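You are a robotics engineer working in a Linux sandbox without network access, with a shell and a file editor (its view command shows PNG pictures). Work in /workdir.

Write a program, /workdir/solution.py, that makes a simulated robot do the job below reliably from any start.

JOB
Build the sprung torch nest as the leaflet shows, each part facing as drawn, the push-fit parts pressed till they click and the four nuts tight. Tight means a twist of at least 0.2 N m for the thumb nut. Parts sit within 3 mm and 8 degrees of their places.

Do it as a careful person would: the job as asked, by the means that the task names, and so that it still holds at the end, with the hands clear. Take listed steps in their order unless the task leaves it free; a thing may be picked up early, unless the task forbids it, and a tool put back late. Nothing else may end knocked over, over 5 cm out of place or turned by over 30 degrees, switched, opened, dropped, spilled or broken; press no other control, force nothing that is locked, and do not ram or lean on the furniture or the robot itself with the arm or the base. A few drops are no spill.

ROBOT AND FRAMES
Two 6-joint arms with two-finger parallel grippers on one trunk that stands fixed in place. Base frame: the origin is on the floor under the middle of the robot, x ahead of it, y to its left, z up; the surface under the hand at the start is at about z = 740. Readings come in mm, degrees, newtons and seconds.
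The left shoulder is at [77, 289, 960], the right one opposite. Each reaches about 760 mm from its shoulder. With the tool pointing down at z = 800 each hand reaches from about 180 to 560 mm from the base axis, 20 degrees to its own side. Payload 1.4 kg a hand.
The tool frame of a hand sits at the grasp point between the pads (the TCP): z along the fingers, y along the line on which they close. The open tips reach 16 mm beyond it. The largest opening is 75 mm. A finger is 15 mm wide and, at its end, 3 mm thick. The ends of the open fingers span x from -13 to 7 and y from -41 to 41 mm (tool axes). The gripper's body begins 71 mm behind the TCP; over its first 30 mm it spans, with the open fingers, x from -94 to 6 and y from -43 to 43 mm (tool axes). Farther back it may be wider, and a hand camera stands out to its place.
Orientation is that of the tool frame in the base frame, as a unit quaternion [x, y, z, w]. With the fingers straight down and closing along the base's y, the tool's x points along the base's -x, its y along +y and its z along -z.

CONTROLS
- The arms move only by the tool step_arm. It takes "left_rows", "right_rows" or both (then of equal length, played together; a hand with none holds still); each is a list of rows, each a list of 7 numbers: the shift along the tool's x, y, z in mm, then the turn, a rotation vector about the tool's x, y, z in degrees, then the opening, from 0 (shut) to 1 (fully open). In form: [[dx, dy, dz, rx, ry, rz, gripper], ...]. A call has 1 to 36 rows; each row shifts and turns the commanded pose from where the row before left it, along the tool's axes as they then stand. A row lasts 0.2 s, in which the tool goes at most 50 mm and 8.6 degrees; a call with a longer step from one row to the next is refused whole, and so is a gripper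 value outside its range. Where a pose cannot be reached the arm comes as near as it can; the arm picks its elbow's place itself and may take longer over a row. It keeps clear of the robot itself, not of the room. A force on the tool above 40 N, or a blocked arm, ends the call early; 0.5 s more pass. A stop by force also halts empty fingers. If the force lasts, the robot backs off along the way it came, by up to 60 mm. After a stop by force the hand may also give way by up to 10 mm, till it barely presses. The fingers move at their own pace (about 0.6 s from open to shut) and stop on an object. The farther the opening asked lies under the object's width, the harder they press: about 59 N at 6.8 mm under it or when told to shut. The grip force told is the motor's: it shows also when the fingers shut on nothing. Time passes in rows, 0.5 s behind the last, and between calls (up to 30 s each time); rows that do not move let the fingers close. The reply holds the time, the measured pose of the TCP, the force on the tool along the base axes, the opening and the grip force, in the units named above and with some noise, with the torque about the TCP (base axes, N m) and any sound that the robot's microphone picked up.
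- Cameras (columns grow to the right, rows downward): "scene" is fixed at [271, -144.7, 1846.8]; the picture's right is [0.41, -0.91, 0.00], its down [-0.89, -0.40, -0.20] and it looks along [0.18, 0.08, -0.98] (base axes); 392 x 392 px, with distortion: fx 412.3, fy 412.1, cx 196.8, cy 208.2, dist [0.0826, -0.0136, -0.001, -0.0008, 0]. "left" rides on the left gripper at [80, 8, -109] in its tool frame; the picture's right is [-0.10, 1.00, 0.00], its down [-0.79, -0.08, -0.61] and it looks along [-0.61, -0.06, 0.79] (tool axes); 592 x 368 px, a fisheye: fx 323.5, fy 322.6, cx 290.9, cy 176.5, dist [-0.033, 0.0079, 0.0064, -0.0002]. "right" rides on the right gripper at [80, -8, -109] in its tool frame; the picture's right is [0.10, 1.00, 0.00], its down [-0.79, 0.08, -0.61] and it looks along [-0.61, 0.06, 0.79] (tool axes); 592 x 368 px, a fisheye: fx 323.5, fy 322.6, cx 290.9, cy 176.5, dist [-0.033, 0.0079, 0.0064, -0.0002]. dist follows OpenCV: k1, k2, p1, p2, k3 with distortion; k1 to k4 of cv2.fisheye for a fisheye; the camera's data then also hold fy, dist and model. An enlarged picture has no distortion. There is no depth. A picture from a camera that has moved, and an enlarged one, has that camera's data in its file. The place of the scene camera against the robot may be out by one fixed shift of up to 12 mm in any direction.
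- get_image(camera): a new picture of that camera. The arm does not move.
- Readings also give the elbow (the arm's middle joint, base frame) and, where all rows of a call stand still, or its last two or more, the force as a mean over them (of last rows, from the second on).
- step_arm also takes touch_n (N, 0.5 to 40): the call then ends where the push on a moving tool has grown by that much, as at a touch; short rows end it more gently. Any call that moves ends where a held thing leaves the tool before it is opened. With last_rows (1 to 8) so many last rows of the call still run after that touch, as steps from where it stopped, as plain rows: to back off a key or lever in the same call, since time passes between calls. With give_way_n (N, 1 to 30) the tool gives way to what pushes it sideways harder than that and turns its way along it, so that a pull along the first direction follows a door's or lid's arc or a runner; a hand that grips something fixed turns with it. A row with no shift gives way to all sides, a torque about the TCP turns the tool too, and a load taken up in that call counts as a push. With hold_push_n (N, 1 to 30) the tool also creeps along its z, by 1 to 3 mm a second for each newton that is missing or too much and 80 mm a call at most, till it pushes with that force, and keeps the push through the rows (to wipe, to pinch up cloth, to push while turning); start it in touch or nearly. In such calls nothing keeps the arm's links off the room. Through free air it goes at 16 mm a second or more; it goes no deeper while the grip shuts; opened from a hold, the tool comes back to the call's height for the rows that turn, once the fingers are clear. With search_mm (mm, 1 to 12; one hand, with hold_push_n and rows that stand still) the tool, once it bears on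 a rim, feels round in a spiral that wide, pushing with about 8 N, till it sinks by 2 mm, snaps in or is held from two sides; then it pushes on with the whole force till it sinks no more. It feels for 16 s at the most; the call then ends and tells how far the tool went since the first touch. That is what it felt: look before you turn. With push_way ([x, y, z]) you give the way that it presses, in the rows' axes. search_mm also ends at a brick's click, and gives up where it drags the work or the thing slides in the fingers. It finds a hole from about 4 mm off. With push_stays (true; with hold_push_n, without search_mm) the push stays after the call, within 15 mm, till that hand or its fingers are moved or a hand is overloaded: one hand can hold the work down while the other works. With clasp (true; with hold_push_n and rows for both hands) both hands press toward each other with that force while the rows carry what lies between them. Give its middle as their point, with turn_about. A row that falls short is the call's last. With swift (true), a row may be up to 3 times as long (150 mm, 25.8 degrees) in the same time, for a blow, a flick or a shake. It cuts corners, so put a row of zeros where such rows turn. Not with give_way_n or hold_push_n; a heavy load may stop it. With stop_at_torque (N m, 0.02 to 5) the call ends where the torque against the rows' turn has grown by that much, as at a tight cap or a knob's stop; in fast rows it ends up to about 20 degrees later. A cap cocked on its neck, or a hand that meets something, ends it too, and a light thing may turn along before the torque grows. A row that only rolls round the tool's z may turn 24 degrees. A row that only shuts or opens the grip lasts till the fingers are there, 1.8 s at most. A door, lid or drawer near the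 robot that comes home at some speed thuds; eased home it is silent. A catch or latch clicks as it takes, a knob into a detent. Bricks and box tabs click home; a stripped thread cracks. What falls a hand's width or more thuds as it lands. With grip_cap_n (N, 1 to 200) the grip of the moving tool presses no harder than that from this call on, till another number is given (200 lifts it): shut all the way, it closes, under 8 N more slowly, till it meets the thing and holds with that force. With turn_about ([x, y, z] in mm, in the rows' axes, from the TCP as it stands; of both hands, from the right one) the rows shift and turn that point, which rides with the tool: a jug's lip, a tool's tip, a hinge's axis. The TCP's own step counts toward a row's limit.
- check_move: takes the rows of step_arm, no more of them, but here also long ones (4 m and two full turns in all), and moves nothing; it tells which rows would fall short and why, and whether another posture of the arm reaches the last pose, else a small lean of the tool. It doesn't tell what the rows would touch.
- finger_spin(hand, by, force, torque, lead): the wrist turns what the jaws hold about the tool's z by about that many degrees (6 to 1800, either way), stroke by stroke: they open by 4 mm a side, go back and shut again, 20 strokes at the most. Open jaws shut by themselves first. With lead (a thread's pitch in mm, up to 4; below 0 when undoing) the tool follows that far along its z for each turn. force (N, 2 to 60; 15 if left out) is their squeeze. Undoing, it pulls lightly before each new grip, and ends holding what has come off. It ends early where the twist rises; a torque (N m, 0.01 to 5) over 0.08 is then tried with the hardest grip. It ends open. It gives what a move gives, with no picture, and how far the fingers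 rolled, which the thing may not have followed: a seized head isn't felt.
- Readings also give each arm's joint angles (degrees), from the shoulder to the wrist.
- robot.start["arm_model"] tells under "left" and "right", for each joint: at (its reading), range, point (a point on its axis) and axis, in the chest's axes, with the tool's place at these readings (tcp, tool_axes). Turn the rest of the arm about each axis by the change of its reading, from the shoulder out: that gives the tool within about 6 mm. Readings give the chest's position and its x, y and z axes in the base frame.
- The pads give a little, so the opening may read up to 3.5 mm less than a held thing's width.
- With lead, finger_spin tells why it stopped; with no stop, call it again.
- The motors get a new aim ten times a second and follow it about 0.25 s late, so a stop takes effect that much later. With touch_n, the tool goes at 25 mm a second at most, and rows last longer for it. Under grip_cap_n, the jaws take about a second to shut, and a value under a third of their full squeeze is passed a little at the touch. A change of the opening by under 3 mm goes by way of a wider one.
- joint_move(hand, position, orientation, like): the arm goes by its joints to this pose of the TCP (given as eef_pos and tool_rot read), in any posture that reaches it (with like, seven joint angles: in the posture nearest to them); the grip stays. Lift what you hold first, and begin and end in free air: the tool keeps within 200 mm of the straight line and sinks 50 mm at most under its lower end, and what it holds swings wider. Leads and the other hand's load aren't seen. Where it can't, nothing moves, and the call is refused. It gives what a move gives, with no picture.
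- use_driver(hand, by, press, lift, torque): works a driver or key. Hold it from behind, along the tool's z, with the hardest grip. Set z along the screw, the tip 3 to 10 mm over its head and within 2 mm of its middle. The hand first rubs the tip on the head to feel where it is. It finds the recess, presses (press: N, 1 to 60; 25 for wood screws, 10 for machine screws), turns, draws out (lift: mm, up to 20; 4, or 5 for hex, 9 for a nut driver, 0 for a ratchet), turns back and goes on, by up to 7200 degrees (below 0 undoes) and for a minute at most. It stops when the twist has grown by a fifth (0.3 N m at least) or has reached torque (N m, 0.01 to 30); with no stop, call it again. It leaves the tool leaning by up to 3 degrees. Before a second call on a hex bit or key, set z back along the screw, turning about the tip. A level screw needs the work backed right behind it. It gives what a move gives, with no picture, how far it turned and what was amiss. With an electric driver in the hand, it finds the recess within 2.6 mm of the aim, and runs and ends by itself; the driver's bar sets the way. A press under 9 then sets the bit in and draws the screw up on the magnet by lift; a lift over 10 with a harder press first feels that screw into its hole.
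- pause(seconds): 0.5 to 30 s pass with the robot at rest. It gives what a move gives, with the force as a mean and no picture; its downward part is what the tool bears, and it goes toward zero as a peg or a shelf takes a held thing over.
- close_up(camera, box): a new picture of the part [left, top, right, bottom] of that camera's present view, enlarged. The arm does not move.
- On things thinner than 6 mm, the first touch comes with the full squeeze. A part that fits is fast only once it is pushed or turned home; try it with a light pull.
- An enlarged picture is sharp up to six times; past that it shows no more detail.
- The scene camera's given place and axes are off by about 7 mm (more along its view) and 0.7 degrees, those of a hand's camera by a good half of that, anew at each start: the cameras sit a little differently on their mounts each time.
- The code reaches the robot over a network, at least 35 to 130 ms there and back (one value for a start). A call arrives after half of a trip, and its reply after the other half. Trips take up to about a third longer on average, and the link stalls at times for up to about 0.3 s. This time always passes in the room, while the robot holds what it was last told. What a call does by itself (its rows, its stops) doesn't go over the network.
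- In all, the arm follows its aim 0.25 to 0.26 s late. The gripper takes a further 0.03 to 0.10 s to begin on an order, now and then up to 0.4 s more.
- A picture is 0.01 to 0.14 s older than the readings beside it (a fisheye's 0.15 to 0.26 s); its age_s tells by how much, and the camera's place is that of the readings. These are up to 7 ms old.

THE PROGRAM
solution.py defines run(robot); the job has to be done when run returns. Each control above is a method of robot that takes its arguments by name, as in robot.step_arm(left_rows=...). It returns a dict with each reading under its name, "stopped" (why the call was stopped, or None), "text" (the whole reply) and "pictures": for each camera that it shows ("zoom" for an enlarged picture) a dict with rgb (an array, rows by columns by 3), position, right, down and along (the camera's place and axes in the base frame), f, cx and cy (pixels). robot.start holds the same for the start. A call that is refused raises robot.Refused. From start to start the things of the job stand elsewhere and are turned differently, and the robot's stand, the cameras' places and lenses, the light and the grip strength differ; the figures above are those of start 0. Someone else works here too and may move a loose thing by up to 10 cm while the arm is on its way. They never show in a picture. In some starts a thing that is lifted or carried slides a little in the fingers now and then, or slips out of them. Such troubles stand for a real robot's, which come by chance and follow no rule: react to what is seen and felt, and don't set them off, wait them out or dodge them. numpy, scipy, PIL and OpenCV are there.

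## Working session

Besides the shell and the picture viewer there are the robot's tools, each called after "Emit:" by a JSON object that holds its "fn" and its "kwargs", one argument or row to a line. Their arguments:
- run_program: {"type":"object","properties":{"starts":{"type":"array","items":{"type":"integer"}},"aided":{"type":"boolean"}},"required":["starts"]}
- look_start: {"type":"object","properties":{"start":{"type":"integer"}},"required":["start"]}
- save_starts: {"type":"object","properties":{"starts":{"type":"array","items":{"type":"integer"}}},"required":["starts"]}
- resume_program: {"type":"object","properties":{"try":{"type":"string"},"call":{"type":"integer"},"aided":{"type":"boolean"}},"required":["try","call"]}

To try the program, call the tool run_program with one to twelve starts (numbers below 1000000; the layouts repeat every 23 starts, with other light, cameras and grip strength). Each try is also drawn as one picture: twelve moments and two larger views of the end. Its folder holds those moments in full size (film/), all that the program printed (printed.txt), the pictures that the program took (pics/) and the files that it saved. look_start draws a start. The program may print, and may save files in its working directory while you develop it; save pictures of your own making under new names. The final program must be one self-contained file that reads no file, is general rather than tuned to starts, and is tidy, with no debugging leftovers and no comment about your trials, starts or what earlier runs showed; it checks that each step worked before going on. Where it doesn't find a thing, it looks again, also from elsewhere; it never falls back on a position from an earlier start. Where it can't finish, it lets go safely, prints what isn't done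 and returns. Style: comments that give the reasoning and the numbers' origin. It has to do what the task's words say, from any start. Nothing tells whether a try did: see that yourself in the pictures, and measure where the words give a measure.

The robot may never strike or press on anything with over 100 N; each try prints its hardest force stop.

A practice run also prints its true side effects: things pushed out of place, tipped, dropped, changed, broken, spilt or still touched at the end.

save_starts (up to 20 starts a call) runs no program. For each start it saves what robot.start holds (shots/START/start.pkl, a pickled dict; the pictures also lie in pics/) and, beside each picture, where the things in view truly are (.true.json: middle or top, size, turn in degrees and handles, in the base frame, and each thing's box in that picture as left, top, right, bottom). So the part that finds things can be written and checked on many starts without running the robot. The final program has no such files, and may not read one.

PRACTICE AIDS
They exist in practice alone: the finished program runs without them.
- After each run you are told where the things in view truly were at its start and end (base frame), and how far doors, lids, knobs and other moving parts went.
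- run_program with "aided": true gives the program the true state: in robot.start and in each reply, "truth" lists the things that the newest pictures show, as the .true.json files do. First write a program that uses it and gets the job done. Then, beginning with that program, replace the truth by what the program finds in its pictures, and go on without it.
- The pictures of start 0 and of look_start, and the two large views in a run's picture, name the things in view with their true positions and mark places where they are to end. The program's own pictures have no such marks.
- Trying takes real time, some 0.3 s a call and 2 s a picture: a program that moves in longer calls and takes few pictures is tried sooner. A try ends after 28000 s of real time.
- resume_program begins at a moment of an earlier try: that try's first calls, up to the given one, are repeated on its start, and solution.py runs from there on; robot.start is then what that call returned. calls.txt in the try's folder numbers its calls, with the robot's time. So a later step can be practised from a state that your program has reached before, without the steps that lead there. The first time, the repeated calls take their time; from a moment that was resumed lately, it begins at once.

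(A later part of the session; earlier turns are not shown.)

```bash
cd /workdir; cat src/40_kin.py src/50_arm.py src/90_run.py
```

```text
# ---------------------------------------------------------------- arm geometry

def spin(axis, a):
    """Rotation matrices about one coordinate axis for an array of angles."""
    i, j = (axis + 1) % 3, (axis + 2) % 3
    R = np.zeros(np.shape(a) + (3, 3))
    R[..., axis, axis] = 1
    R[..., i, i] = R[..., j, j] = np.cos(a)
    R[..., j, i] = np.sin(a)
    R[..., i, j] = -R[..., j, i]
    return R


class Links:
    """An arm in closed form, with its lengths taken from the robot's own arm model. The joints are
    swivel, shoulder, elbow (0 when straight), wrist pitch, wrist yaw and roll, in radians."""
    # The stated ranges (the bent forearm moves two of them by 14 degrees) less 4 degrees for friction.
    # The swivel stays over the bench; the elbow is neither straight nor folded against the trunk.
    LOW = np.radians([-75, -60, 10, -70, -84, -114])
    HIGH = np.radians([75, 110, 135, 98, 84, 114])

    def __init__(self, model, chest):
        P = np.array(model["point"])[[0, 1, 3, 4, 5, 6]] + chest
        A = unit(np.array(model["axis"])[[0, 1, 3, 4, 5, 6]])
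        self.foot = np.r_[P[0, :2], P[1, 2]]
        wrist = P[5] + A[5] * ((P[4] - P[5]) @ A[5])        # where the last two axes cross

        def across(v):
            return norm(v - A[1] * (v @ A[1]))
        self.lengths = np.array([across(P[1] - self.foot), across(P[2] - P[1]), across(P[3] - P[2]), across(wrist - P[3])])
        self.tcp = np.array(model["tool_axes"]) @ (np.array(model["tcp"]) + chest - wrist)

    def chain(self, q):
        """The tool's pose and its Jacobian (mm and radians a radian, base axes)."""
        swivel = spin(2, q[0])
        slopes = np.r_[math.pi / 2, np.cumsum(q[1:4])]
        P = self.foot + np.cumsum(self.lengths[:, None] * np.c_[np.sin(slopes), np.zeros(4), np.cos(slopes)], 0) @ swivel.T
        pitched = swivel @ spin(1, slopes[3])
        R = pitched @ spin(0, q[4]) @ spin(2, q[5])
        p = P[3] + R @ self.tcp
        axes = np.array([UP, *[swivel[:, 1]] * 3, pitched[:, 0], R[:, 2]])
        return pose(p, R), np.vstack([np.cross(axes, p - np.array([self.foot, *P, P[3]])).T, axes.T])

    def solve(self, T):
        """Joints for an array of poses; out of reach, the elbow comes out negative."""
        W = T[..., :3, 3] - T[..., :3, :3] @ self.tcp - self.foot
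        swivel = np.arctan2(W[..., 1], W[..., 0])
        Q = spin(2, -swivel) @ T[..., :3, :3]
        slope = np.arctan2(Q[..., 0, 2], Q[..., 2, 2]) % (2 * math.pi)
        l0, l1, l2, l3 = self.lengths
        r, z = np.hypot(W[..., 0], W[..., 1]) - l0 - l3 * np.sin(slope), W[..., 2] - l3 * np.cos(slope)
        bend = (r * r + z * z - l1 * l1 - l2 * l2) / (2 * l1 * l2)
        elbow = np.arccos(np.clip(bend, -1, 1))
        shoulder = np.arctan2(r, z) - np.arctan2(l2 * np.sin(elbow), l1 + l2 * np.cos(elbow))
        return np.stack([swivel, shoulder, np.where(bend > 1, 1 - bend, elbow), slope - shoulder - elbow,
                         -np.arcsin(np.clip(Q[..., 1, 2], -1, 1)), np.arctan2(Q[..., 1, 0], Q[..., 1, 1])], -1)

    @classmethod
    def room(cls, q):
        """Degrees left to the nearest joint limit."""
        return np.degrees(np.minimum(q - cls.LOW, cls.HIGH - q).min(-1))

    @classmethod
    def confine(cls, q):
        """The nearest joints within range. Where the elbow can stretch no more, the hand stays short but keeps its lean."""
        lack, slack = cls.LOW[2] - np.clip(q[..., 2:3], 0, cls.LOW[2]), np.radians([3, 3, 0, 3, 3, 3])
        return np.clip(q - lack * [0, 0.5, 0, 0.5, 0, 0], cls.LOW - slack, cls.HIGH + slack)


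class Belief:
    """A Kalman filter for where the hands truly are. Each arm has 24 unknowns: joint offsets, sag
    of the three pitch joints, a shift of the whole arm, the camera's seat, and a remainder that
    holds only near the present posture. The last three unknowns are the nest base's place."""
    OFFSET, SAG, SHIFT, SEAT, REST = slice(0, 6), slice(6, 9), slice(9, 12), slice(12, 18), slice(18, 24)
    SPREAD = np.r_[np.radians([0.5, 0.7, 0.7, 3, 2, 2, 0.5, 0.5, 0.5]), [12] * 3,
                   [5] * 3, np.radians([0.3] * 3), [1.0] * 3, np.radians([0.2] * 3)]
    LOOSE = np.array([60.0, 60.0, 0.3])        # how little is known of a base that is newly found

    def __init__(self):
        self.x = np.zeros(51)
        self.P = np.diag(np.r_[self.SPREAD, self.SPREAD, self.LOOSE] ** 2)

    def base(self, x=None):
        x = self.x if x is None else x
        return pose((x[48], x[49], TABLE), yaw=math.degrees(x[50]))

    def put_base(self, B, spread):
        self.x[48:] = B[0, 3], B[1, 3], math.radians(yaw_of(B))
        self.P[48:], self.P[:, 48:] = 0, 0
        self.P[48:, 48:] = np.diag(np.square(spread))

    def loosen(self, mm, degrees):
        """The base may have been pushed by about so much."""
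        self.P[48:, 48:] += np.diag([mm, mm, math.radians(degrees)]) ** 2

    def fade(self, arm, angle):
        """The remainder is forgotten as the joints travel; 0.6 rad is about a hand's width of travel.
        Even the least move stirs the play in the gears."""
        i = np.arange(18, 24) + arm.first
        keep = 0.85 * math.exp(-angle / 0.6)
        self.x[i] *= keep
        self.P[i] *= keep
        self.P[:, i] *= keep
        self.P[i, i] += (1 - keep ** 2) * self.SPREAD[self.REST] ** 2

    def learn(self, predict, fit, gate=40.0):
        """Takes in a fit whose pose predict(x) should give. False if it is too unlikely."""
        x = self.x.copy()
        noise = np.linalg.inv(fit.info + np.eye(6) * 1e-4) + np.diag([0.1] * 3 + [5e-4] * 3) ** 2
        for _ in range(3):
            r = six(inv(fit.T) @ predict(x))
            H = np.stack([(six(inv(fit.T) @ predict(x + 1e-5 * e)) - r) / 1e-5 for e in np.eye(51)], 1)
            miss = -r - H @ (self.x - x)
            S = H @ self.P @ H.T + noise
            K = np.linalg.solve(S, H @ self.P).T
            x = self.x + K @ miss
            if np.abs(r[:3]).max() < 3:
                break
        self.surprise = float(miss @ np.linalg.solve(S, miss))
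        if self.surprise > gate:
            return False
        self.x, self.P = x, self.P - K @ S @ K.T
        return True


class Limb:
    """An arm's geometry with the errors that the belief holds for it."""

    def __init__(self, side, start, belief):
        self.side, self.belief, self.first = side, belief, 0 if side == "left" else 24
        self.links = Links(start["arm_model"][side], np.array(start["chest position"]))
        self.seat = inv(self.read_pose(start)) @ View(start["pictures"][side]).given
        self.q = self.links.solve(self.read_pose(start))

    def read_pose(self, reply):
        return pose(reply[self.side + "_eef_pos"], Rotation.from_quat(reply[self.side + "_tool_rot"]).as_matrix())

    def errors(self, x=None):
        return (self.belief.x if x is None else x)[self.first:self.first + 24]

    @staticmethod
    def slant(q, e):
        """Joint errors at q: the offsets, and sag by how level the link behind each joint lies."""
        d = np.broadcast_to(e[Belief.OFFSET], q.shape).copy()
        d[..., 1:4] += e[Belief.SAG] * np.sin(np.cumsum(q[..., 1:4], -1))
        return d

    def tool(self, q=None, x=None):
        """The tool's true pose at these joint readings."""
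        q, e = self.q if q is None else q, self.errors(x)
        return shifted(self.links.chain(q + self.slant(q, e))[0], e[Belief.SHIFT]) @ nudge(e[Belief.REST])

    def mount(self, x=None):
        return self.seat @ nudge(self.errors(x)[Belief.SEAT])

    def camera(self, x=None):
        return self.tool(x=x) @ self.mount(x)

    def joints(self, T):
        """The joint readings that put the tool truly at T (an array of poses)."""
        e = self.errors()
        T = T @ inv(nudge(e[Belief.REST]))
        T[..., :3, 3] -= e[Belief.SHIFT]
        q = self.links.solve(T)
        return q - self.slant(q - self.slant(q, e), e)
# ---------------------------------------------------------------- driving a soft arm

class Trouble(Exception):
    """A step did not work out; the message says what was seen or felt."""


class Missing(Trouble):
    """A thing is not where it was seen."""


class Stopped(Trouble):
    """The robot ended a move early."""


def blend(A, B, s):
    """The pose at the share s of the straight way from A to B."""
    return pose(A[:3, 3] + s * (B[:3, 3] - A[:3, 3]), A[:3, :3] @ turn(s * unturn(inv(A) @ B)))


class Arm(Limb):
    """Each joint is a spring behind dry friction: it trails its command by a fixed angle in the
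    way that it last moved, and bends under load. The commands make up for both."""
    DRAG = np.radians([0.25, 0.8, 0.5, 0.35, 0.3, 0.25])    # command less reading in slow free moves
    LEAST = np.radians([0.025, 0.03, 0.04, 0.06, 0.08, 0.15])   # turns that shift the tool by 0.25 mm
    JITTER = np.r_[[0.55] * 3, np.radians([0.1] * 3)]        # scatter of where a call ends
    STIFF = np.array([80e3, 80e3, 80e3, 10e3, 10e3, 10e3])  # N mm a radian, from pressing on the bench
    FINE = [1, 3, 4]                                        # shoulder and wrist; the elbow moves in jerks of 4 mm
    FULL = 75.0                                             # the largest opening

    def __init__(self, robot, side, belief):
        super().__init__(side, robot.start, belief)
        self.robot, self.reply = robot, robot.start
        self.aim, self.way = self.q.copy(), np.zeros(6)
        self.trail = np.r_[np.zeros(6), self.DRAG]          # each joint's bias and drag, as learnt so far
        self.doubt = np.diag(np.r_[np.radians([0.15] * 6), 0.3 * self.DRAG] ** 2)
        self.opening = self.width = min(self.FULL, robot.start[side + "_gripper_width"])
        self.bend = np.zeros(6)                             # the part of the command that bears a load
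        self.weight, self.burden = 0.0, np.zeros(3)         # of a heavy part, in N, and its place in the tool's frame
        self.clicked = False

    def sag(self, q):
        """How far the part in the hand bends each joint."""
        if not self.weight:
            return np.zeros(6)
        T, J = self.links.chain(q)
        return J.T @ np.r_[UP, np.cross(T[:3, :3] @ self.burden, UP)] * self.weight / self.STIFF

    def take(self, reply):
        q = self.links.solve(self.read_pose(reply))
        self.belief.fade(self, norm(q - self.q))
        self.reply, self.q, self.width = reply, q, reply[self.side + "_gripper_width"]

    def listen(self, reply):
        """A push fit snaps as it goes home, and pops if it comes out again."""
        for line in reply["text"].splitlines():
            if line.startswith("heard:"):
                log('  ' + line)  #D
                self.clicked = ("snap" in line or "click" in line or self.clicked) and not line.endswith("pop")
        return reply

    def send(self, aims, openings, **options):
        """Plays joint commands, one a row; a step beyond a row's 50 mm or 8.6 degrees is split."""
        rows, ends = [], []
        A = self.links.chain(self.aim)[0]
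        for aim, opening in zip(aims, openings):
            start, step = ends[-1] if ends else self.aim, six(inv(A) @ self.links.chain(aim)[0])
            parts = math.ceil(max(norm(step[:3]) / 46, math.degrees(norm(step[3:])) / 8, 1e-9))
            for k in range(1, parts + 1):
                ends.append(start + (aim - start) * k / parts)
                B = self.links.chain(ends[-1])[0]
                step, A = six(inv(A) @ B), B
                rows.append([*step[:3].tolist(), *np.degrees(step[3:]).tolist(), min(1.0, float(opening) / self.FULL)])
        for i in range(0, len(rows), 36):
            reply = self.robot.step_arm(**{self.side + "_rows": rows[i:i + 36]}, **options)
            self.aim, self.opening = ends[i:i + 36][-1], rows[i:i + 36][-1][6] * self.FULL
            self.take(reply)
            self.listen(reply)
            if reply["stopped"]:
                self.aim, self.bend = self.q.copy(), np.zeros(6)
                raise Stopped(reply["stopped"])
            if "out of reach" in reply["text"]:
                # The command stays where the arm got to, which only the reading tells.
                self.aim, self.bend = self.q + self.trail[:6] + self.way * self.trail[6:], np.zeros(6)
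                raise Trouble(f"the {self.side} arm fell short")

    def commands(self, path, force=(0, 0, 0), torque=(0, 0, 0), start=None):
        """Commands that lead the joints along a path, while the tool comes to exert a force and torque."""
        aims, last, aim = [], (self.q if start is None else start).copy(), self.aim - self.bend
        bend, before = self.links.chain(path[-1])[1].T @ np.r_[force, torque] / self.STIFF, self.bend - self.sag(last)
        for k, q in enumerate(path, 1):
            goes = np.abs(q - last) > self.LEAST
            self.way = np.where(goes, np.sign(q - last), self.way)
            aim = np.where(goes, q + self.trail[:6] + self.way * self.trail[6:], aim)
            last = np.where(goes, q, last)
            aims.append(aim + self.sag(q) + before + (bend - before) * k / len(path))
        self.bend = bend + self.sag(path[-1])
        return aims

    def follow(self, path, opening=None, **load):
        """Moves through joint readings, one a row, while pressing on something."""
        aims = self.commands(path, **load)
        self.send(aims, [self.opening if opening is None else opening] * len(aims))

    def glide(self, path, opening=None, wait=0):
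        """The same in free air, where the joints' trailing is learnt anew. They are left in the middle
        of their friction, so that none of them lets go later. The opening changes after wait rows."""
        before, aims = self.q, self.commands(path)
        aims += [aims[-1], aims[-1], np.where(self.way, path[-1] + self.trail[:6] + self.bend, aims[-1])]
        self.send(aims, [self.opening if opening is None or k < wait else opening for k in range(len(aims))])
        self.learn_trail(aims[-2] - self.bend, before, np.vstack([before, path])[-5:][0])
        self.way = np.zeros(6)

    def learn_trail(self, aim, before, recent):
        """A Kalman step from the joints that were sliding when the move ended."""
        self.doubt[:6, :6] += np.diag((0.2 * self.DRAG) ** 2) * min(1, 0.1 + norm(self.q - before))
        slid = (self.q - recent) * self.way > 3 * self.LEAST
        H = np.c_[np.eye(6), np.diag(self.way)][slid]
        spread = np.linalg.pinv(self.links.chain(self.q)[1])[slid] * self.JITTER
        noise = spread @ spread.T + np.diag((0.15 * self.DRAG[slid]) ** 2)
        gain = self.doubt @ H.T @ np.linalg.inv(H @ self.doubt @ H.T + noise)
        self.trail += gain @ ((aim - self.q)[slid] - H @ self.trail)
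        self.doubt -= gain @ H @ self.doubt

    def trim(self, goal, P):
        """A small, exact move toward goal, without the elbow unless the arm's stretch is out by over 4 mm. The place of
        the point P and the turn about the vertical count most: a lean of 1 degree weighs as much as 0.7 mm."""
        T, start, use = self.tool(), self.q, [0, 1, 3, 4, 5]
        q = Links.confine(self.joints(goal[None])[0])
        if abs(math.cos(q[2] / 2) - math.cos(start[2] / 2)) * self.links.lengths[1:3].sum() > 4:
            self.glide(self.line(goal, 2))
            return
        J = np.vstack([self.rates(P), self.links.chain(start)[1][3:]])[:, use]
        weights, step = np.array([1, 1, 0.6, 40, 40, 90]), np.zeros(6)
        step[use] = np.linalg.lstsq(J * weights[:, None], weights * np.r_[apply(goal @ inv(T), P) - P, unturn(goal @ inv(T))], rcond=None)[0]
        self.glide(np.array([start + step]))
        for urge in (1, 2, 3):          # friction changes with the posture, so a joint that hasn't stirred is asked for more
            stuck = (np.abs(step) > 5 * self.LEAST) & (np.abs(self.q - start) < 0.3 * np.abs(step))
            if stuck.any():
                log('  stuck', urge, np.degrees(step * stuck))  #D
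                self.glide(np.array([np.where(stuck, start + step + urge * np.clip(step, -self.DRAG, self.DRAG) * 0.7, self.q)]))

    def creep(self, turns, forces):
        """Turns only the fine joints, from where they stand, while pressing down with these forces.
        A joint that has been still for three rows rests in the middle of its friction."""
        steps = np.zeros((len(turns), 6))
        steps[:, self.FINE] = turns
        moves = np.sign(np.diff(steps, axis=0, prepend=0))
        for k in (1, 2):
            moves[1:] = np.where(moves[1:] == 0, moves[:-1], moves[1:])
        bends = self.sag(self.q) - np.outer(forces, self.links.chain(self.q)[1][2] / self.STIFF)
        self.way, self.bend = moves[-1], bends[-1]
        self.send(self.q + steps + self.trail[:6] + moves * self.trail[6:] + bends, [self.opening] * len(steps))

    def peck(self, P, mouth, sway, force):
        """Sets the point P down just short of mouth, wipes it outward with about 1 N and a sway to
        both sides, so that it drops in where it passes the mouth, and presses it on with force."""
        rates, out = self.rates(P)[:, self.FINE], unit((P - self.links.foot) * [1, 1, 0])
        down = np.array([-1 / rates[2, 0], 0, 0])           # a millimetre of the shoulder's arc
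        land = np.linalg.solve(rates, mouth - 1.5 * out - P)
        clear = min(land[0] / down[0], P[2] - mouth[2])
        lift = max(5, 4 - clear) if clear < 2.5 else 0
        aimed, borne = land * [0, 1, 1] - lift * down, land + 4 * down
        turns = [*np.linspace(0 * down, -lift * down, 4)[[1, 2, 3, 3] if lift else []]]
        turns += [*np.linspace(-lift * down, aimed, 3)[[1, 2, 2]], *np.linspace(aimed, borne, 3 + int((borne - aimed)[0] / down[0] / 2.2))[1:]]
        k = np.arange(1, 29)[:, None]
        wipe = out * 3 * np.minimum(k / 20, 1) + np.cross(UP, out) * sway * np.sin(k * math.pi / 4) - UP * np.maximum(k / 28, (k - 18) / 2.5)
        turns += [*(borne + np.linalg.solve(rates, wipe.T).T)]
        self.creep(turns, force * np.clip(np.arange(-len(turns), 0) / 7 + 1.2, 0, 1))

    def press(self, P, force):
        """Presses the point P down, a little along the fingers, which spares the soft wrist.
        False, with nothing done, if a joint would bend by over 8 degrees: at 10 the robot calls it blocked."""
        way = unit(0.6 * self.tool()[:3, 2] - UP)
        arm = P - self.tool()[:3, 3]
        if np.abs(self.rates(P).T @ way * force / self.STIFF).max() > math.radians(8):
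            return False
        self.follow([self.q] * 4, force=force * way, torque=np.cross(arm, force * way))
        return True

    def rates(self, P):
        """How a point of the room that rides with the tool moves with each joint, mm a radian."""
        J = self.links.chain(self.q)[1]
        return J[:3] + np.cross(J[3:].T, P - self.tool()[:3, 3]).T

    def line(self, goal, pace, start=None):
        """Joints along the straight way of the tool to goal, pace mm a row."""
        start = self.tool() if start is None else start
        step = six(inv(start) @ goal)
        n = math.ceil(max(norm(step[:3]), 300 * norm(step[3:]), 1e-9) / pace)
        return Links.confine(self.joints(np.array([blend(start, goal, k / n) for k in range(1, n + 1)])))

    def miss(self, goal):
        """How far the tool is from goal, with half a finger's length of leverage on its turn."""
        step = six(inv(self.tool()) @ goal)
        return norm(step[:3]) + 30 * norm(step[3:])

    def rest(self):
        """Lets the arm settle before a look, as a picture may be a quarter of a second old."""
        self.take(self.listen(self.robot.pause(seconds=0.5)))

    def set_opening(self, opening):
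        self.send([self.aim], [opening])

    def grasp(self, name, *widths):
        """Shuts the fingers on something of one of these widths; the pads give by about 1.5 mm."""
        self.set_opening(0)
        log('  width', self.width, widths)  #D
        if np.abs(self.width + 1.5 - np.array(widths)).min() > 3.5:
            raise Missing(f"the fingers closed on {self.width:.0f} mm, not on the {name}")

    def ease(self):
        """Takes the load off the joints where they stand, so that the hand won't jump when it lets go."""
        self.bend, self.way = self.sag(self.q), np.zeros(6)
        self.send([self.q + self.trail[:6] + self.bend], [self.opening])
# ---------------------------------------------------------------- the job

def run(robot):
    job = Job(robot)
    try:
        job.eyes.survey()
        for kind in LEAFLET:
            for seat in kind.seats:
                job.install(kind, seat)
    except (Trouble, robot.Refused) as trouble:
        print(f"Cannot go on: {trouble}")
    job.recover(search=False)
    left = job.left_to_do()
    print("Not done: " + ", ".join(left) if left else "The nest is built.")
```

```bash
cd /workdir; cat src/60_world.py
```

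```text
# ---------------------------------------------------------------- the bench, and plans to move things on it

class Thing:
    """A part. Its pose T is in the room's frame while it is loose, and in the base's once it is fitted."""

    def __init__(self, kind, T, fitted=False):
        self.kind, self.T, self.fitted = kind, T, fitted
        self.looked_at = False          # till then its place is rough and its facing unknown
        self.lead = 0.0                 # by how much the pictures so far prefer this facing to the opposite one
        self.home = False               # fitted and checked
        self.clicked = self.retaken = False
        self.put_by = self.staged = 0   # how often it was moved out of the way, and put down to be taken anew

    def free(self):
        """Whether any heading will do for a grasp, as far as is known."""
        return not (self.kind.faced and self.looked_at)


class Leg:
    """One carry: the arm, its grasp (by tilt and heading), the play between pads and part on the approach, the turn
    that the closing fingers give the part, and the part's pose at the end, in the base's frame if this is the last."""

    def __init__(self, kind, arm, t, h, play, skew, end, last):
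        self.arm, self.grasp, self.skew, self.end, self.last = arm, kind.grasps[t, h], skew, end, last
        self.width = kind.widths[h] if np.isfinite(kind.widths[h]) else np.nanmax(kind.widths)
        self.opening = min(arm.FULL, self.width + 2 * play)
        self.leeway = kind.leeway[0] if last else math.inf, 1 if FETCH[t] and kind is not TUBE else kind.leeway[1]

    def above(self, thing, up, back):
        """The tool's pose so far above the grasp, and so far back toward the camera's side."""
        T = thing.T @ pose(yaw=self.skew) @ self.grasp
        return shifted(T, up * UP + back * unit(T[:3, 0] * [1, 1, 0]))


def parking(side):
    """High beside the shoulder, where a resting hand is out of the other's way."""
    return pose((300, 270 if side == "left" else -270, 990), attitude(0, 8))


def excess(x, scale):
    return (np.maximum(x, 0) / scale) ** 2


class Bench:
    PLAY_OPEN, PLAY_RELEASE = 6.0, 3.5      # mm between a pad and the part, before a grasp and after it
    PLAY_TURN = 8.0                         # the same while the open hand swings back round a nut
    SPOTS = np.array([(x, y, TABLE) for x in range(300, 580, 25) for y in range(-350, 351, 25)], float)
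    HOVER = 22.0                            # mm above a grasp from where the part is looked at

    def __init__(self, arms, belief):
        self.arms, self.belief = arms, belief
        self.things = []
        self.nest, self.members = BASE, []      # the shape that the cameras look for, and the parts that are in it
        self.fence = None
        self.shunned = []               # the arms and tool poses that have led to trouble with the present part
        self.haul = None                # once planned, a list of the base's one move, or of none
        self.sorted_out = False         # whether the loose things are known to be in nobody's way

    def where(self, thing):
        return self.belief.base() @ thing.T if thing.fitted else thing.T

    def loose(self, kind):
        return [t for t in self.things if t.kind is kind and not t.fitted]

    def seated(self, kind, seat):
        return next((t for t in self.things if t.kind is kind and t.fitted and norm(t.T[:2, 3] - seat[:2, 3]) < 9), None)

    def settle(self, thing):
        """Notes that a part is home. Once four bushes have centred the plate, all such parts
        but the springs, which sit loosely, add their edges to the nest's shape."""
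        thing.home = True
        if sum(t.home and t.kind is BUSH for t in self.things) == 4:
            self.nest, self.members = base_shape(), [t for t in self.things if t.home and t.kind not in (RED, BLUE)]
            for member in self.members:
                self.nest.join(member.kind.shape, member.T[:3, 3])

    def standing(self, skip=None):
        """Shape and pose of everything on the bench."""
        return [(self.nest, self.belief.base())] + [(t.kind.shape, self.where(t)) for t in self.things if t is not skip and t not in self.members]

    def fence_in(self):
        """Walls and other people's things lie outside the outline of the kit and the shoulders."""
        P = [arm.links.foot[:2] for arm in self.arms]
        for shape, T in [(BASE, self.belief.base())] + [(t.kind.shape, self.where(t)) for t in self.things]:
            P += list(apply(T, np.vstack(shape.skins)[::5])[:, :2])
        self.fence = ConvexHull(np.array(P)).equations.astype(np.float32)

    def beyond(self, P):
        return (P[..., :2] @ self.fence[:, :2].T + self.fence[:, 2]).max(-1)

    def outreach(self, P):
        """How far points lie from the nearer shoulder, seen from above."""
        return np.min([np.linalg.norm((P - arm.links.foot - arm.errors()[Belief.SHIFT])[..., :2], axis=-1) for arm in self.arms], 0)

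    def gaps(self, P, skip=None, far=30.0):
        """Each point's distance from the bench and from what stands on it, up to far. Things count as
        solid down to the bench, so the way straight up from a free place is free too."""
        flat = P.reshape(-1, 3)
        gap = np.minimum(flat[:, 2] - TABLE, far)
        for shape, T in self.standing(skip):
            prisms = np.array(shape.prisms)
            extent = (np.hypot(np.abs(prisms[:, 0]) + prisms[:, 2], np.abs(prisms[:, 1]) + prisms[:, 3]) + prisms[:, 4]).max() + far
            near = np.flatnonzero(flat[:, 2] < T[2, 3] + prisms[:, 5].max() + far)
            near = near[(np.abs(flat[near, :2] - T[:2, 3]) < extent).all(1)]
            X, Y, Z = apply(inv(T), flat[near]).T
            for x, y, hx, hy, r, top in prisms:
                aside = np.hypot(np.maximum(np.abs(X - x) - hx, 0), np.maximum(np.abs(Y - y) - hy, 0)) - r
                gap[near] = np.minimum(gap[near], np.hypot(np.maximum(aside, 0), np.maximum(Z - top, 0)))
        return gap.reshape(P.shape[:-1])

    def strain(self, arm, poses):
        """A cost for each tool pose from the arm's posture alone; infinite where it can't be taken."""
        q = arm.joints(poses)
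        room, angles = Links.room(q), np.degrees(q)
        # A straight elbow places poorly, and the calibration holds best with the wrist near its middle.
        cost = 1.5 * excess(12 - room, 12) + 3 * excess(50 - angles[..., 2], 40) + excess(20 - angles[..., 2], 3)
        cost += excess(np.abs(angles[..., 4]), 70) + excess(np.abs(angles[..., 5]), 150)
        for other, T in self.shunned:
            alike = (poses[..., :3, :3] * T[:3, :3]).sum((-1, -2)) > 1 + 2 * math.cos(math.radians(20))
            cost += 3 * (other is arm) * alike * (np.linalg.norm(poses[..., :2, 3] - T[:2, 3], axis=-1) < 40)
        # The TCP, the camera, the gripper's body and the wrist keep off the resting hand and off the trunk,
        # whose upper front corner and clearances are those at which check_move finds the robot's body in the way.
        other, spare = parking("right" if arm.side == "left" else "left")[:2, 3], np.inf
        for point, clearance in (((0, 0, 0, 1), 65), ((88, 0, -118, 1), 55), ((-44, 0, -100, 1), 105), ((-44, 0, -240, 1), 105)):
            p = poses @ np.array(point)
            trunk = np.linalg.norm(np.maximum(np.abs(p[..., :3]) - [140, 160, 850], 0), axis=-1) - clearance
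            spare = np.minimum(np.minimum(spare, trunk), np.minimum(p[..., 0] - 178, np.linalg.norm(p[..., :2] - other, axis=-1) - 170))
        return np.where(np.minimum(room, spare) > 0, cost + excess(20 - spare, 10), np.inf)

    def crowding(self, arm, poses, opening, skip):
        """A cost for each of a list of tool poses from how near the hand comes to things."""
        points = hand_points(opening, arm.side)
        P = points @ poses[:, :3, :3].transpose(0, 2, 1).astype(np.float32) + poses[:, None, :3, 3].astype(np.float32)
        # The fingertips are placed to a millimetre or two, the rest of the hand is known less well.
        need = np.minimum(10, 0.06 * np.linalg.norm(points - PINCH, axis=1))
        gaps = self.gaps(P, skip, 18)
        spare = (gaps - need).min(1)
        outside = self.beyond(P[:, ::7]).max(1)
        cost = 2 * excess(7 - spare, 7) + 4 * excess(-spare, 2) + np.clip((outside + 10) / 12, 0, 2) + excess(outside - 15, 12)
        for tube in (t for t in self.loose(TUBE) if t is not skip):     # it is tall enough to hide the fingers from the camera
            X, Y, Z, _ = np.moveaxis(inv(tube.T) @ poses @ np.linspace((*PINCH, 1), (80, 0, -109, 1), 7).T, 1, 0)
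            cost += 3 * ((np.hypot(X, Y) < TUBE.radius + 8) & (Z < TUBE_TOP)).any(1)
        return np.where((gaps - 0.3 * need).min(1) > 0, cost, np.inf)

    def options(self, kind, T, rise, wanted=True, play=None, skip=None):
        """The cost of every wanted grasp [arm, tilt, heading] of a part at T, from which the hand also has
        to rise by so much. With play, the hand's room among the things counts too."""
        poses = T @ kind.grasps
        high = poses.copy()
        high[..., 2, 3] += rise
        cost = np.array([np.maximum(self.strain(arm, poses), self.strain(arm, high)) for arm in self.arms])
        cost = np.where(wanted, cost + (excess(TILTS - 25, 30) + excess(10 - TILTS, 20))[:, None] + FETCH, np.inf)
        widths = np.where(np.isnan(kind.widths), np.nanmin(kind.widths), kind.widths)
        for (arm, own), width in itertools.product(zip(self.arms, cost), np.unique(widths) if play else ()):
            pick = np.isfinite(own) & (widths == width)
            if pick.any():
                own[pick] += self.crowding(arm, poses[pick], min(arm.FULL, width + 2 * play), skip)
        return cost

    def ways_to_take(self, thing):
        """The cost of every grasp of a loose thing, with the play between pads and part and the skew that it goes with.
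        Where the arm can't square up to a far box, the closing fingers turn the box to suit them."""
        kind, best = thing.kind, None
        for skew in (0,) if kind is TUBE else (0, 5) if thing.free() else (0, 6, -6, 12, -12, 18, -18, 24, -24, 30, -30, 35, -35):
            play = self.PLAY_OPEN + kind.radius * math.sin(math.radians(abs(skew))) * (kind in (SWITCH, SENSOR)) / 2
            take = self.options(kind, thing.T @ pose(yaw=skew), self.HOVER, np.isfinite(kind.widths) | thing.free(), play, thing)
            take += 0 if thing.free() else kind.unsure
            if best is None or take.min() < best[0].min() - 1:
                best = take, play, skew
            if best[0].min() < 8:
                break
        return best

    def hardship(self, thing):
        return self.ways_to_take(thing)[0].min()

    def too_far(self, thing):
        """Low over the bench, the camera meets it at a tilt of 56 degrees, which ends the reach at about 710 mm.
        That can be mended for the parts that go into the tube or round it."""
        return thing.kind not in (PLATE, SENSOR, TUBE) and self.outreach(thing.T[:3, 3]) > 685 and self.hardship(thing) > 12

    def plan_rake(self, thing, wanted=FETCH):
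        """Held high up by a flat hand, the tube reaches 50 mm farther. Gives the way on which it best
        draws a part nearer when it is set over it, and the cost of each of its grasps for that."""
        kind, P, best = thing.kind, thing.T[:3, 3], (np.inf, None)
        rest = self.holding([t for t in self.things if t is not thing and t.kind is not TUBE])
        first = rest.options(TUBE, pose(P), kind.height + 20, wanted, 1)
        for heading in range(105, 256, 15):
            give = first
            for length in range(15, 91, 15):
                way = length * pose(yaw=heading)[:3, 0]
                give = np.maximum(give, rest.options(TUBE, pose(P + way), kind.height + 20, np.isfinite(give), 1))
                if np.isinf(give.min()) or rest.elbow_room(P[None] + way, None, fenced=False)[0] < max(kind.radius, TUBE.radius) + 6:
                    break
                cost = give.min() + self.outreach(P + way) / 20
                if length > 15 and cost < best[0]:
                    moved = copy.copy(thing)
                    moved.T = shifted(thing.T, way)
                    best = min(best, (cost + min(rest.hardship(moved), 20), (way, give)), key=lambda b: b[0])
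        if best[1] is None:
            raise Trouble(f"the {kind.name} lies out of reach")
        return best[1]

    def close_view(self, arm, thing):
        """A pose from which this arm sees a far part from near by, stretched much as it will be with the tube."""
        P = thing.T[:3, 3]
        heading = math.degrees(math.atan2(*(P - arm.links.foot)[1::-1]))
        # The picture's lower edge leaves the part in view up to a height of 64 mm and 0.58 of the way back.
        spots = [(back, up, heading + aside, tilt) for back in range(20, 161, 20) for up in range(50, 65 + int(0.58 * back), 20)
                 for aside in (-20, 0, 20) for tilt in (40, 50)]
        poses = np.array([shifted(pose(P) @ grasp(up, h, tilt), -back * pose(yaw=h)[:3, 0]) for back, up, h, tilt in spots])
        cost = self.strain(arm, poses) + self.crowding(arm, poses, arm.FULL, None) + np.linalg.norm(poses[:, :3, 3] - P, axis=1) / 15
        if np.isinf(cost.min()):
            raise Trouble(f"no hand gets a close look at the {thing.kind.name}")
        return poses[cost.argmin()]

    def haul_way(self):
        """How the bare base had better be moved, or None: a far post may leave no reach to swing
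        round its nut. The way stays well within the 50 mm that a thing may be out of place."""
        def awkward(way):
            moved = self.holding([Thing(kind, seat, True) for kind in (PLATE, BUSH, NUT) for seat in kind.seats])
            moved.belief = copy.deepcopy(self.belief)
            moved.belief.x[48:50] += way[:2]
            nuts = sorted(moved.things[-4:], key=lambda nut: self.outreach(moved.where(nut)[:3, 3]))
            return max(moved.plan_strokes(nut)[0] for nut in nuts[2:])
        if self.haul is None and not any(t.fitted for t in self.things):
            ways = [38 * pose(yaw=a)[:3, 0] for a in range(135, 226, 15)] if awkward(0 * UP) > 13 else []
            self.haul = sorted(ways, key=lambda way: awkward(way) + len(self.in_path(way)))[:1]
        return self.haul[0] if self.haul else None

    def in_path(self, way):
        """The loose things that the base would come near to on this way."""
        def gap(thing):
            X, Y, _ = apply(inv(shifted(self.belief.base(), way)) @ thing.T, thing.kind.shape.edges[:, :3]).T
            return np.maximum(np.abs(X) - 110, np.abs(Y) - 52).min()
        return [t for t in self.things if gap(t) < 15]

    def effort(self, leg, thing):
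        """The cost of this one grasp, where the thing now stands."""
        T = leg.above(thing, 0, 0)[None]
        return (self.strain(leg.arm, T) + self.crowding(leg.arm, T, leg.opening, thing))[0]

    def plan(self, thing, seat, hovering=None, give=None):
        """The next carry that brings a loose thing to its seat: straight there if one grasp suits both ends well,
        else to a free spot where it can be taken anew, turned or by the other arm. With no seat, it is put by for later.
        give: the costs of its grasps at the seat, if they are known and its facing there doesn't matter."""
        kind, free, (take, play, skew) = thing.kind, thing.free(), self.ways_to_take(thing)
        take += [[[2 * (hovering not in (None, arm))]] for arm in self.arms]      # the other arm would have to look anew
        if seat is None:
            cost, choice = self.stage(thing, take)
        else:
            free = free or give is not None
            if give is None:
                give = self.options(kind, self.belief.base() @ seat, kind.depth + 15, (np.isfinite(kind.widths) | free) & ~FETCH, self.PLAY_RELEASE, thing)
                give += excess(TILTS - 30, 6)[:, None]      # a flat hand sees the seat edge on and misjudges how far it is
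            there = give.min(2, keepdims=True) if free else give
            direct = take + there
            a, t, h = np.unravel_index(direct.argmin(), direct.shape)
            twist = HEADINGS[give[a, t].argmin()] - HEADINGS[h] if free else 0
            cost, choice = direct.min(), (a, t, h, seat @ pose(yaw=twist), True)
            detour = 3 * 2 ** thing.staged      # another grasp costs time and is one more chance of a slip
            if cost > take.min() + give.min() + detour:
                staged, first = self.stage(thing, take, there + kind.unsure)
                if staged + detour < cost:
                    cost, choice = staged, first
        if not np.isfinite(cost):
            raise Trouble(f"no hand can bring the {kind.name} to its place")
        a, t, h, end, last = choice
        return Leg(kind, self.arms[a], t, h, play, skew, end, last)

    def stage(self, thing, take, give=None):
        """The best carry to a free spot, with the cost of this carry and of the next. A part that is put by
        has to be in reach beside the finished nest, and leaves the middle of the bench free."""
        kind, free, put_by = thing.kind, thing.free(), give is None
        give = np.where(np.isfinite(kind.widths) & ~FETCH, kind.unsure, np.inf) + np.zeros(take.shape) if put_by else give
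        ends = [c.min(2, keepdims=True) + 0 * HEADINGS if free else c for c in (take, give)]

        def both_legs(there):
            return (ends[0] + there).min() + (ends[1] + there).min()

        spots = []
        for p, room in zip(self.SPOTS, self.elbow_room(self.SPOTS, thing)):
            if room > min(kind.radius, 50) + 12 and np.isfinite(take.min()):
                there = self.options(kind, pose(p), self.HOVER)
                cramped = excess(kind.radius + 60 + put_by * kind.height / 2 - room, 40) + norm(p - thing.T[:3, 3]) / 1000
                cramped += put_by * (excess(200 - abs(p[1]), 140) + excess(230 - norm(p - self.belief.base()[:3, 3]), 30))
                spots += [(both_legs(np.roll(there, -k, 2)) + cramped, cramped, p, k) for k in range(1 if free else len(HEADINGS))]
        best, tried = (np.inf, None), 0
        for rough, cramped, p, k in sorted(spots, key=lambda s: s[0]):
            if rough >= best[0] or tried >= (25 if best[1] else 150):
                break
            T = pose(p, yaw=HEADINGS[k])
            if self.elbow_room(apply(T, kind.shape.edges[::12, :3]), thing).min() < 12:
                continue
            tried += 1
            there = self.options(kind, T, self.HOVER, np.isfinite(ends).any(0), self.PLAY_OPEN, thing)
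            if both_legs(there) + cramped < best[0]:
                a, t, h = np.unravel_index((ends[0] + there).argmin(), there.shape)
                first = take[a, t].argmin() if free else h
                best = both_legs(there) + cramped, (a, t, first, T @ pose(yaw=HEADINGS[h] - HEADINGS[first]), False)
        return best

    def holding(self, things):
        """The same bench with these things on it instead."""
        other = copy.copy(self)
        other.things, other.nest, other.members = things, BASE, []
        return other

    def in_the_way(self):
        """A loose thing that had better be put by now, or None: the nest would wall it in
        before its turn comes, or it stands where the hand must go to take another."""
        loose = [t for t in self.things if not t.fitted]
        for thing in [] if self.sorted_out else loose:
            step = LEAFLET.index(thing.kind)
            built = [Thing(kind, seat, True) for kind in LEAFLET[:step + (len(thing.kind.seats) > 1)] for seat in kind.seats]
            # The survey's places may be 10 mm off, so the part is taken to stand that much nearer to the nest.
            nearer = Thing(thing.kind, shifted(thing.T, 10 * unit((self.belief.base() - thing.T)[:3, 3])))
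            later = self.holding(built + [t for t in loose if t is not thing and LEAFLET.index(t.kind) >= step]).hardship(nearer)
            if later > 3:
                ways = [(0 if self.too_far(thing) else self.hardship(thing), thing)]
                for other in loose:
                    if other.kind is not PLATE and 0 < norm((other.T - thing.T)[:3, 3]) < 220 and ways[0][0] > 6:
                        ways.append((2 + max(self.hardship(other), self.holding([t for t in self.things if t is not other]).hardship(thing)), other))
                cost, mover = min(ways, key=lambda way: way[0])
                log('  way', thing.kind.name, thing.T[:2, 3], round(later, 1), round(ways[0][0], 1), mover.kind.name, round(cost, 1))  #D
                if cost + 2 < later and mover.put_by < 4:
                    mover.put_by += 1
                    return mover
        self.sorted_out = True
        return None

    def easiest(self, kind, seat):
        """The loose part of a kind that is best fetched for this seat, 100 mm of way counting as one point.
        One that is stuck on the seat comes first."""
        def cost(thing):
            way = norm((thing.T - self.belief.base() @ seat)[:2, 3])
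            return -1 if way < 15 else min(self.hardship(thing), 99) + way / 100
        if not self.loose(kind):
            raise Missing(f"no {kind.name} is to be seen")
        return min(self.loose(kind), key=cost)

    def refuge(self, arm, thing, grip, wanted=None):
        """A free spot where the arm can set down the thing that it holds so, or else the place that it came from.
        It keeps out of the arm's way to the wanted thing."""
        room = self.elbow_room(self.SPOTS, thing) - thing.kind.radius
        ends = np.array([pose(p, yaw=yaw) for p in self.SPOTS[room > 12] for yaw in HEADINGS])
        if len(ends):
            tools = ends @ inv(grip)
            cost = self.strain(arm, tools) + np.linalg.norm(tools[:, :3, 3] - arm.tool()[:3, 3], axis=1) / 300
            cost += np.repeat(excess(60 - room[room > 12], 40), len(HEADINGS))
            if wanted:
                across = unit(np.cross(UP, wanted.T[:3, 3] - arm.links.foot))
                cost += excess(130 - np.abs((ends - wanted.T)[:, :3, 3] @ across), 60)
            good = np.argsort(cost)[:150]
            cost = cost[good] + self.crowding(arm, tools[good], arm.width + 2 * self.PLAY_OPEN, thing)
            if np.isfinite(cost.min()):
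                return ends[good[cost.argmin()]]
        return thing.T

    def plan_strokes(self, nut):
        """The cost, the arm, the tilt and the headings, running clockwise, of the best stroke to turn a nut with."""
        top = self.where(nut)
        cost = np.maximum(*(self.options(NUT, shifted(top, -UP * down), 25, ~FETCH, self.PLAY_TURN, nut) for down in (0, 10)))
        best = (np.inf, None, None, None)
        for n in range(4, 16):
            windows = np.array([np.roll(cost, -k, 2) for k in range(n)])
            # Short strokes mean many new grips.
            score = windows.mean(0) + 0.3 * windows.max(0) + 50 / (n - 1)
            if score.min() < best[0]:
                a, t, h = np.unravel_index(score.argmin(), score.shape)
                best = score.min(), self.arms[a], TILTS[t], HEADINGS[h] + np.linspace(10 * (n - 1), 0, 1 + math.ceil(10 * (n - 1) / 7.5))
        return best

    def viewpoints(self, P):
        """Arms and tool poses, best first, that look at a point from above with the fingers well short of it."""
        turns = np.array([pose(R=attitude(h, t)) for h in HEADINGS for t in TILTS[:8]])
        found = []
        for arm, distance in itertools.product(self.arms, (240, 290, 350)):
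            poses, mount = turns.copy(), arm.mount()
            poses[:, :3, 3] = P - turns[:, :3, :3] @ (mount[:3, 3] + distance * mount[:3, 2])
            cost = self.strain(arm, poses) + distance / 60 + 2 * excess(turns[:, 2, 2] + 0.97, 0.1)
            good = np.argsort(cost)[:12]
            cost = cost[good] + self.crowding(arm, poses[good], arm.FULL, None)
            found += [(c, arm, T) for c, T in zip(cost, poses[good]) if np.isfinite(c)]
        views = []
        for _, arm, T in sorted(found, key=lambda view: view[0]):
            if all(norm(T[:3, 3] - other[:3, 3]) > 70 for _, other in views):
                views.append((arm, T))
        return views

    def elbow_room(self, P, skip, fenced=True):
        """How far each point lies, seen from above, from the other things and inside the fence."""
        room = 15 - self.beyond(P) if fenced else np.inf
        for shape, T in self.standing(skip):
            X, Y, _ = apply(inv(T), P).T
            for x, y, hx, hy, r, _ in shape.prisms:
                room = np.minimum(room, np.hypot(np.maximum(np.abs(X - x) - hx, 0), np.maximum(np.abs(Y - y) - hy, 0)) - r)
        return room

    def route(self, arm, goal, opening, held=None, grip=None):
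        """Joints, one set a row, that take the hand up, across at the lowest clear height and down to goal,
        and the row from which on the fingers are free to change to this opening."""
        widths = [arm.width] if held else np.linspace(arm.width, opening, 1 + int(abs(opening - arm.width) / 8 + 0.8))
        points = np.vstack([hand_points(width, arm.side) for width in widths])
        if held:
            r, steps = held.kind.radius, np.linspace(-1, 1, 3 + int(held.kind.radius / 5))
            disc = [(r * x, r * y, z) for x in steps for y in steps for z in (0, held.kind.height) if math.hypot(x, y) <= 1]
            points = np.vstack([points, apply(grip, disc)])
        start, last = arm.tool(), arm.joints(goal[None])[0]
        if Links.room(last) < -2:
            raise Trouble(f"a pose is out of the {arm.side} arm's reach")
        for z in np.arange(min(start[2, 3], goal[2, 3]), TABLE + 330, 15):
            tops = [shifted(T, UP * max(0, z - T[2, 3])) for T in (start, goal)]
            a, b = Links.confine(arm.joints(np.array(tops)))
            way = max(norm(tops[1][:3, 3] - tops[0][:3, 3]), 330 * np.abs(b - a).max())
            poses = np.array([arm.tool(q) for q in np.linspace(a, b, 2 + int(way / 12))])
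            # The arm cuts corners and sags on the way: it needs up to 20 mm more room between the ends.
            ends = np.minimum(np.arange(len(poses)), np.arange(len(poses))[::-1])
            if self.fence is None or (self.gaps(np.array([apply(T, points) for T in poses]), held).min(1) >= np.minimum(20, 4 + 5 * ends)).all():
                break
        up = arm.line(tops[0], 18) if tops[0][2, 3] > start[2, 3] + 1 else np.zeros((0, 6))
        down = arm.line(goal, 18, tops[1]) if tops[1][2, 3] > goal[2, 3] + 1 else last[None]
        s = np.linspace(0, 1, 3 + max(len(widths), int(way / (18 if arm.weight else 32))))[1:, None]
        return np.vstack([up, a + (b - a) * (s + s * s * (3 - 2 * s)) / 2, down]), len(up) + 2 * bool(len(up))
```

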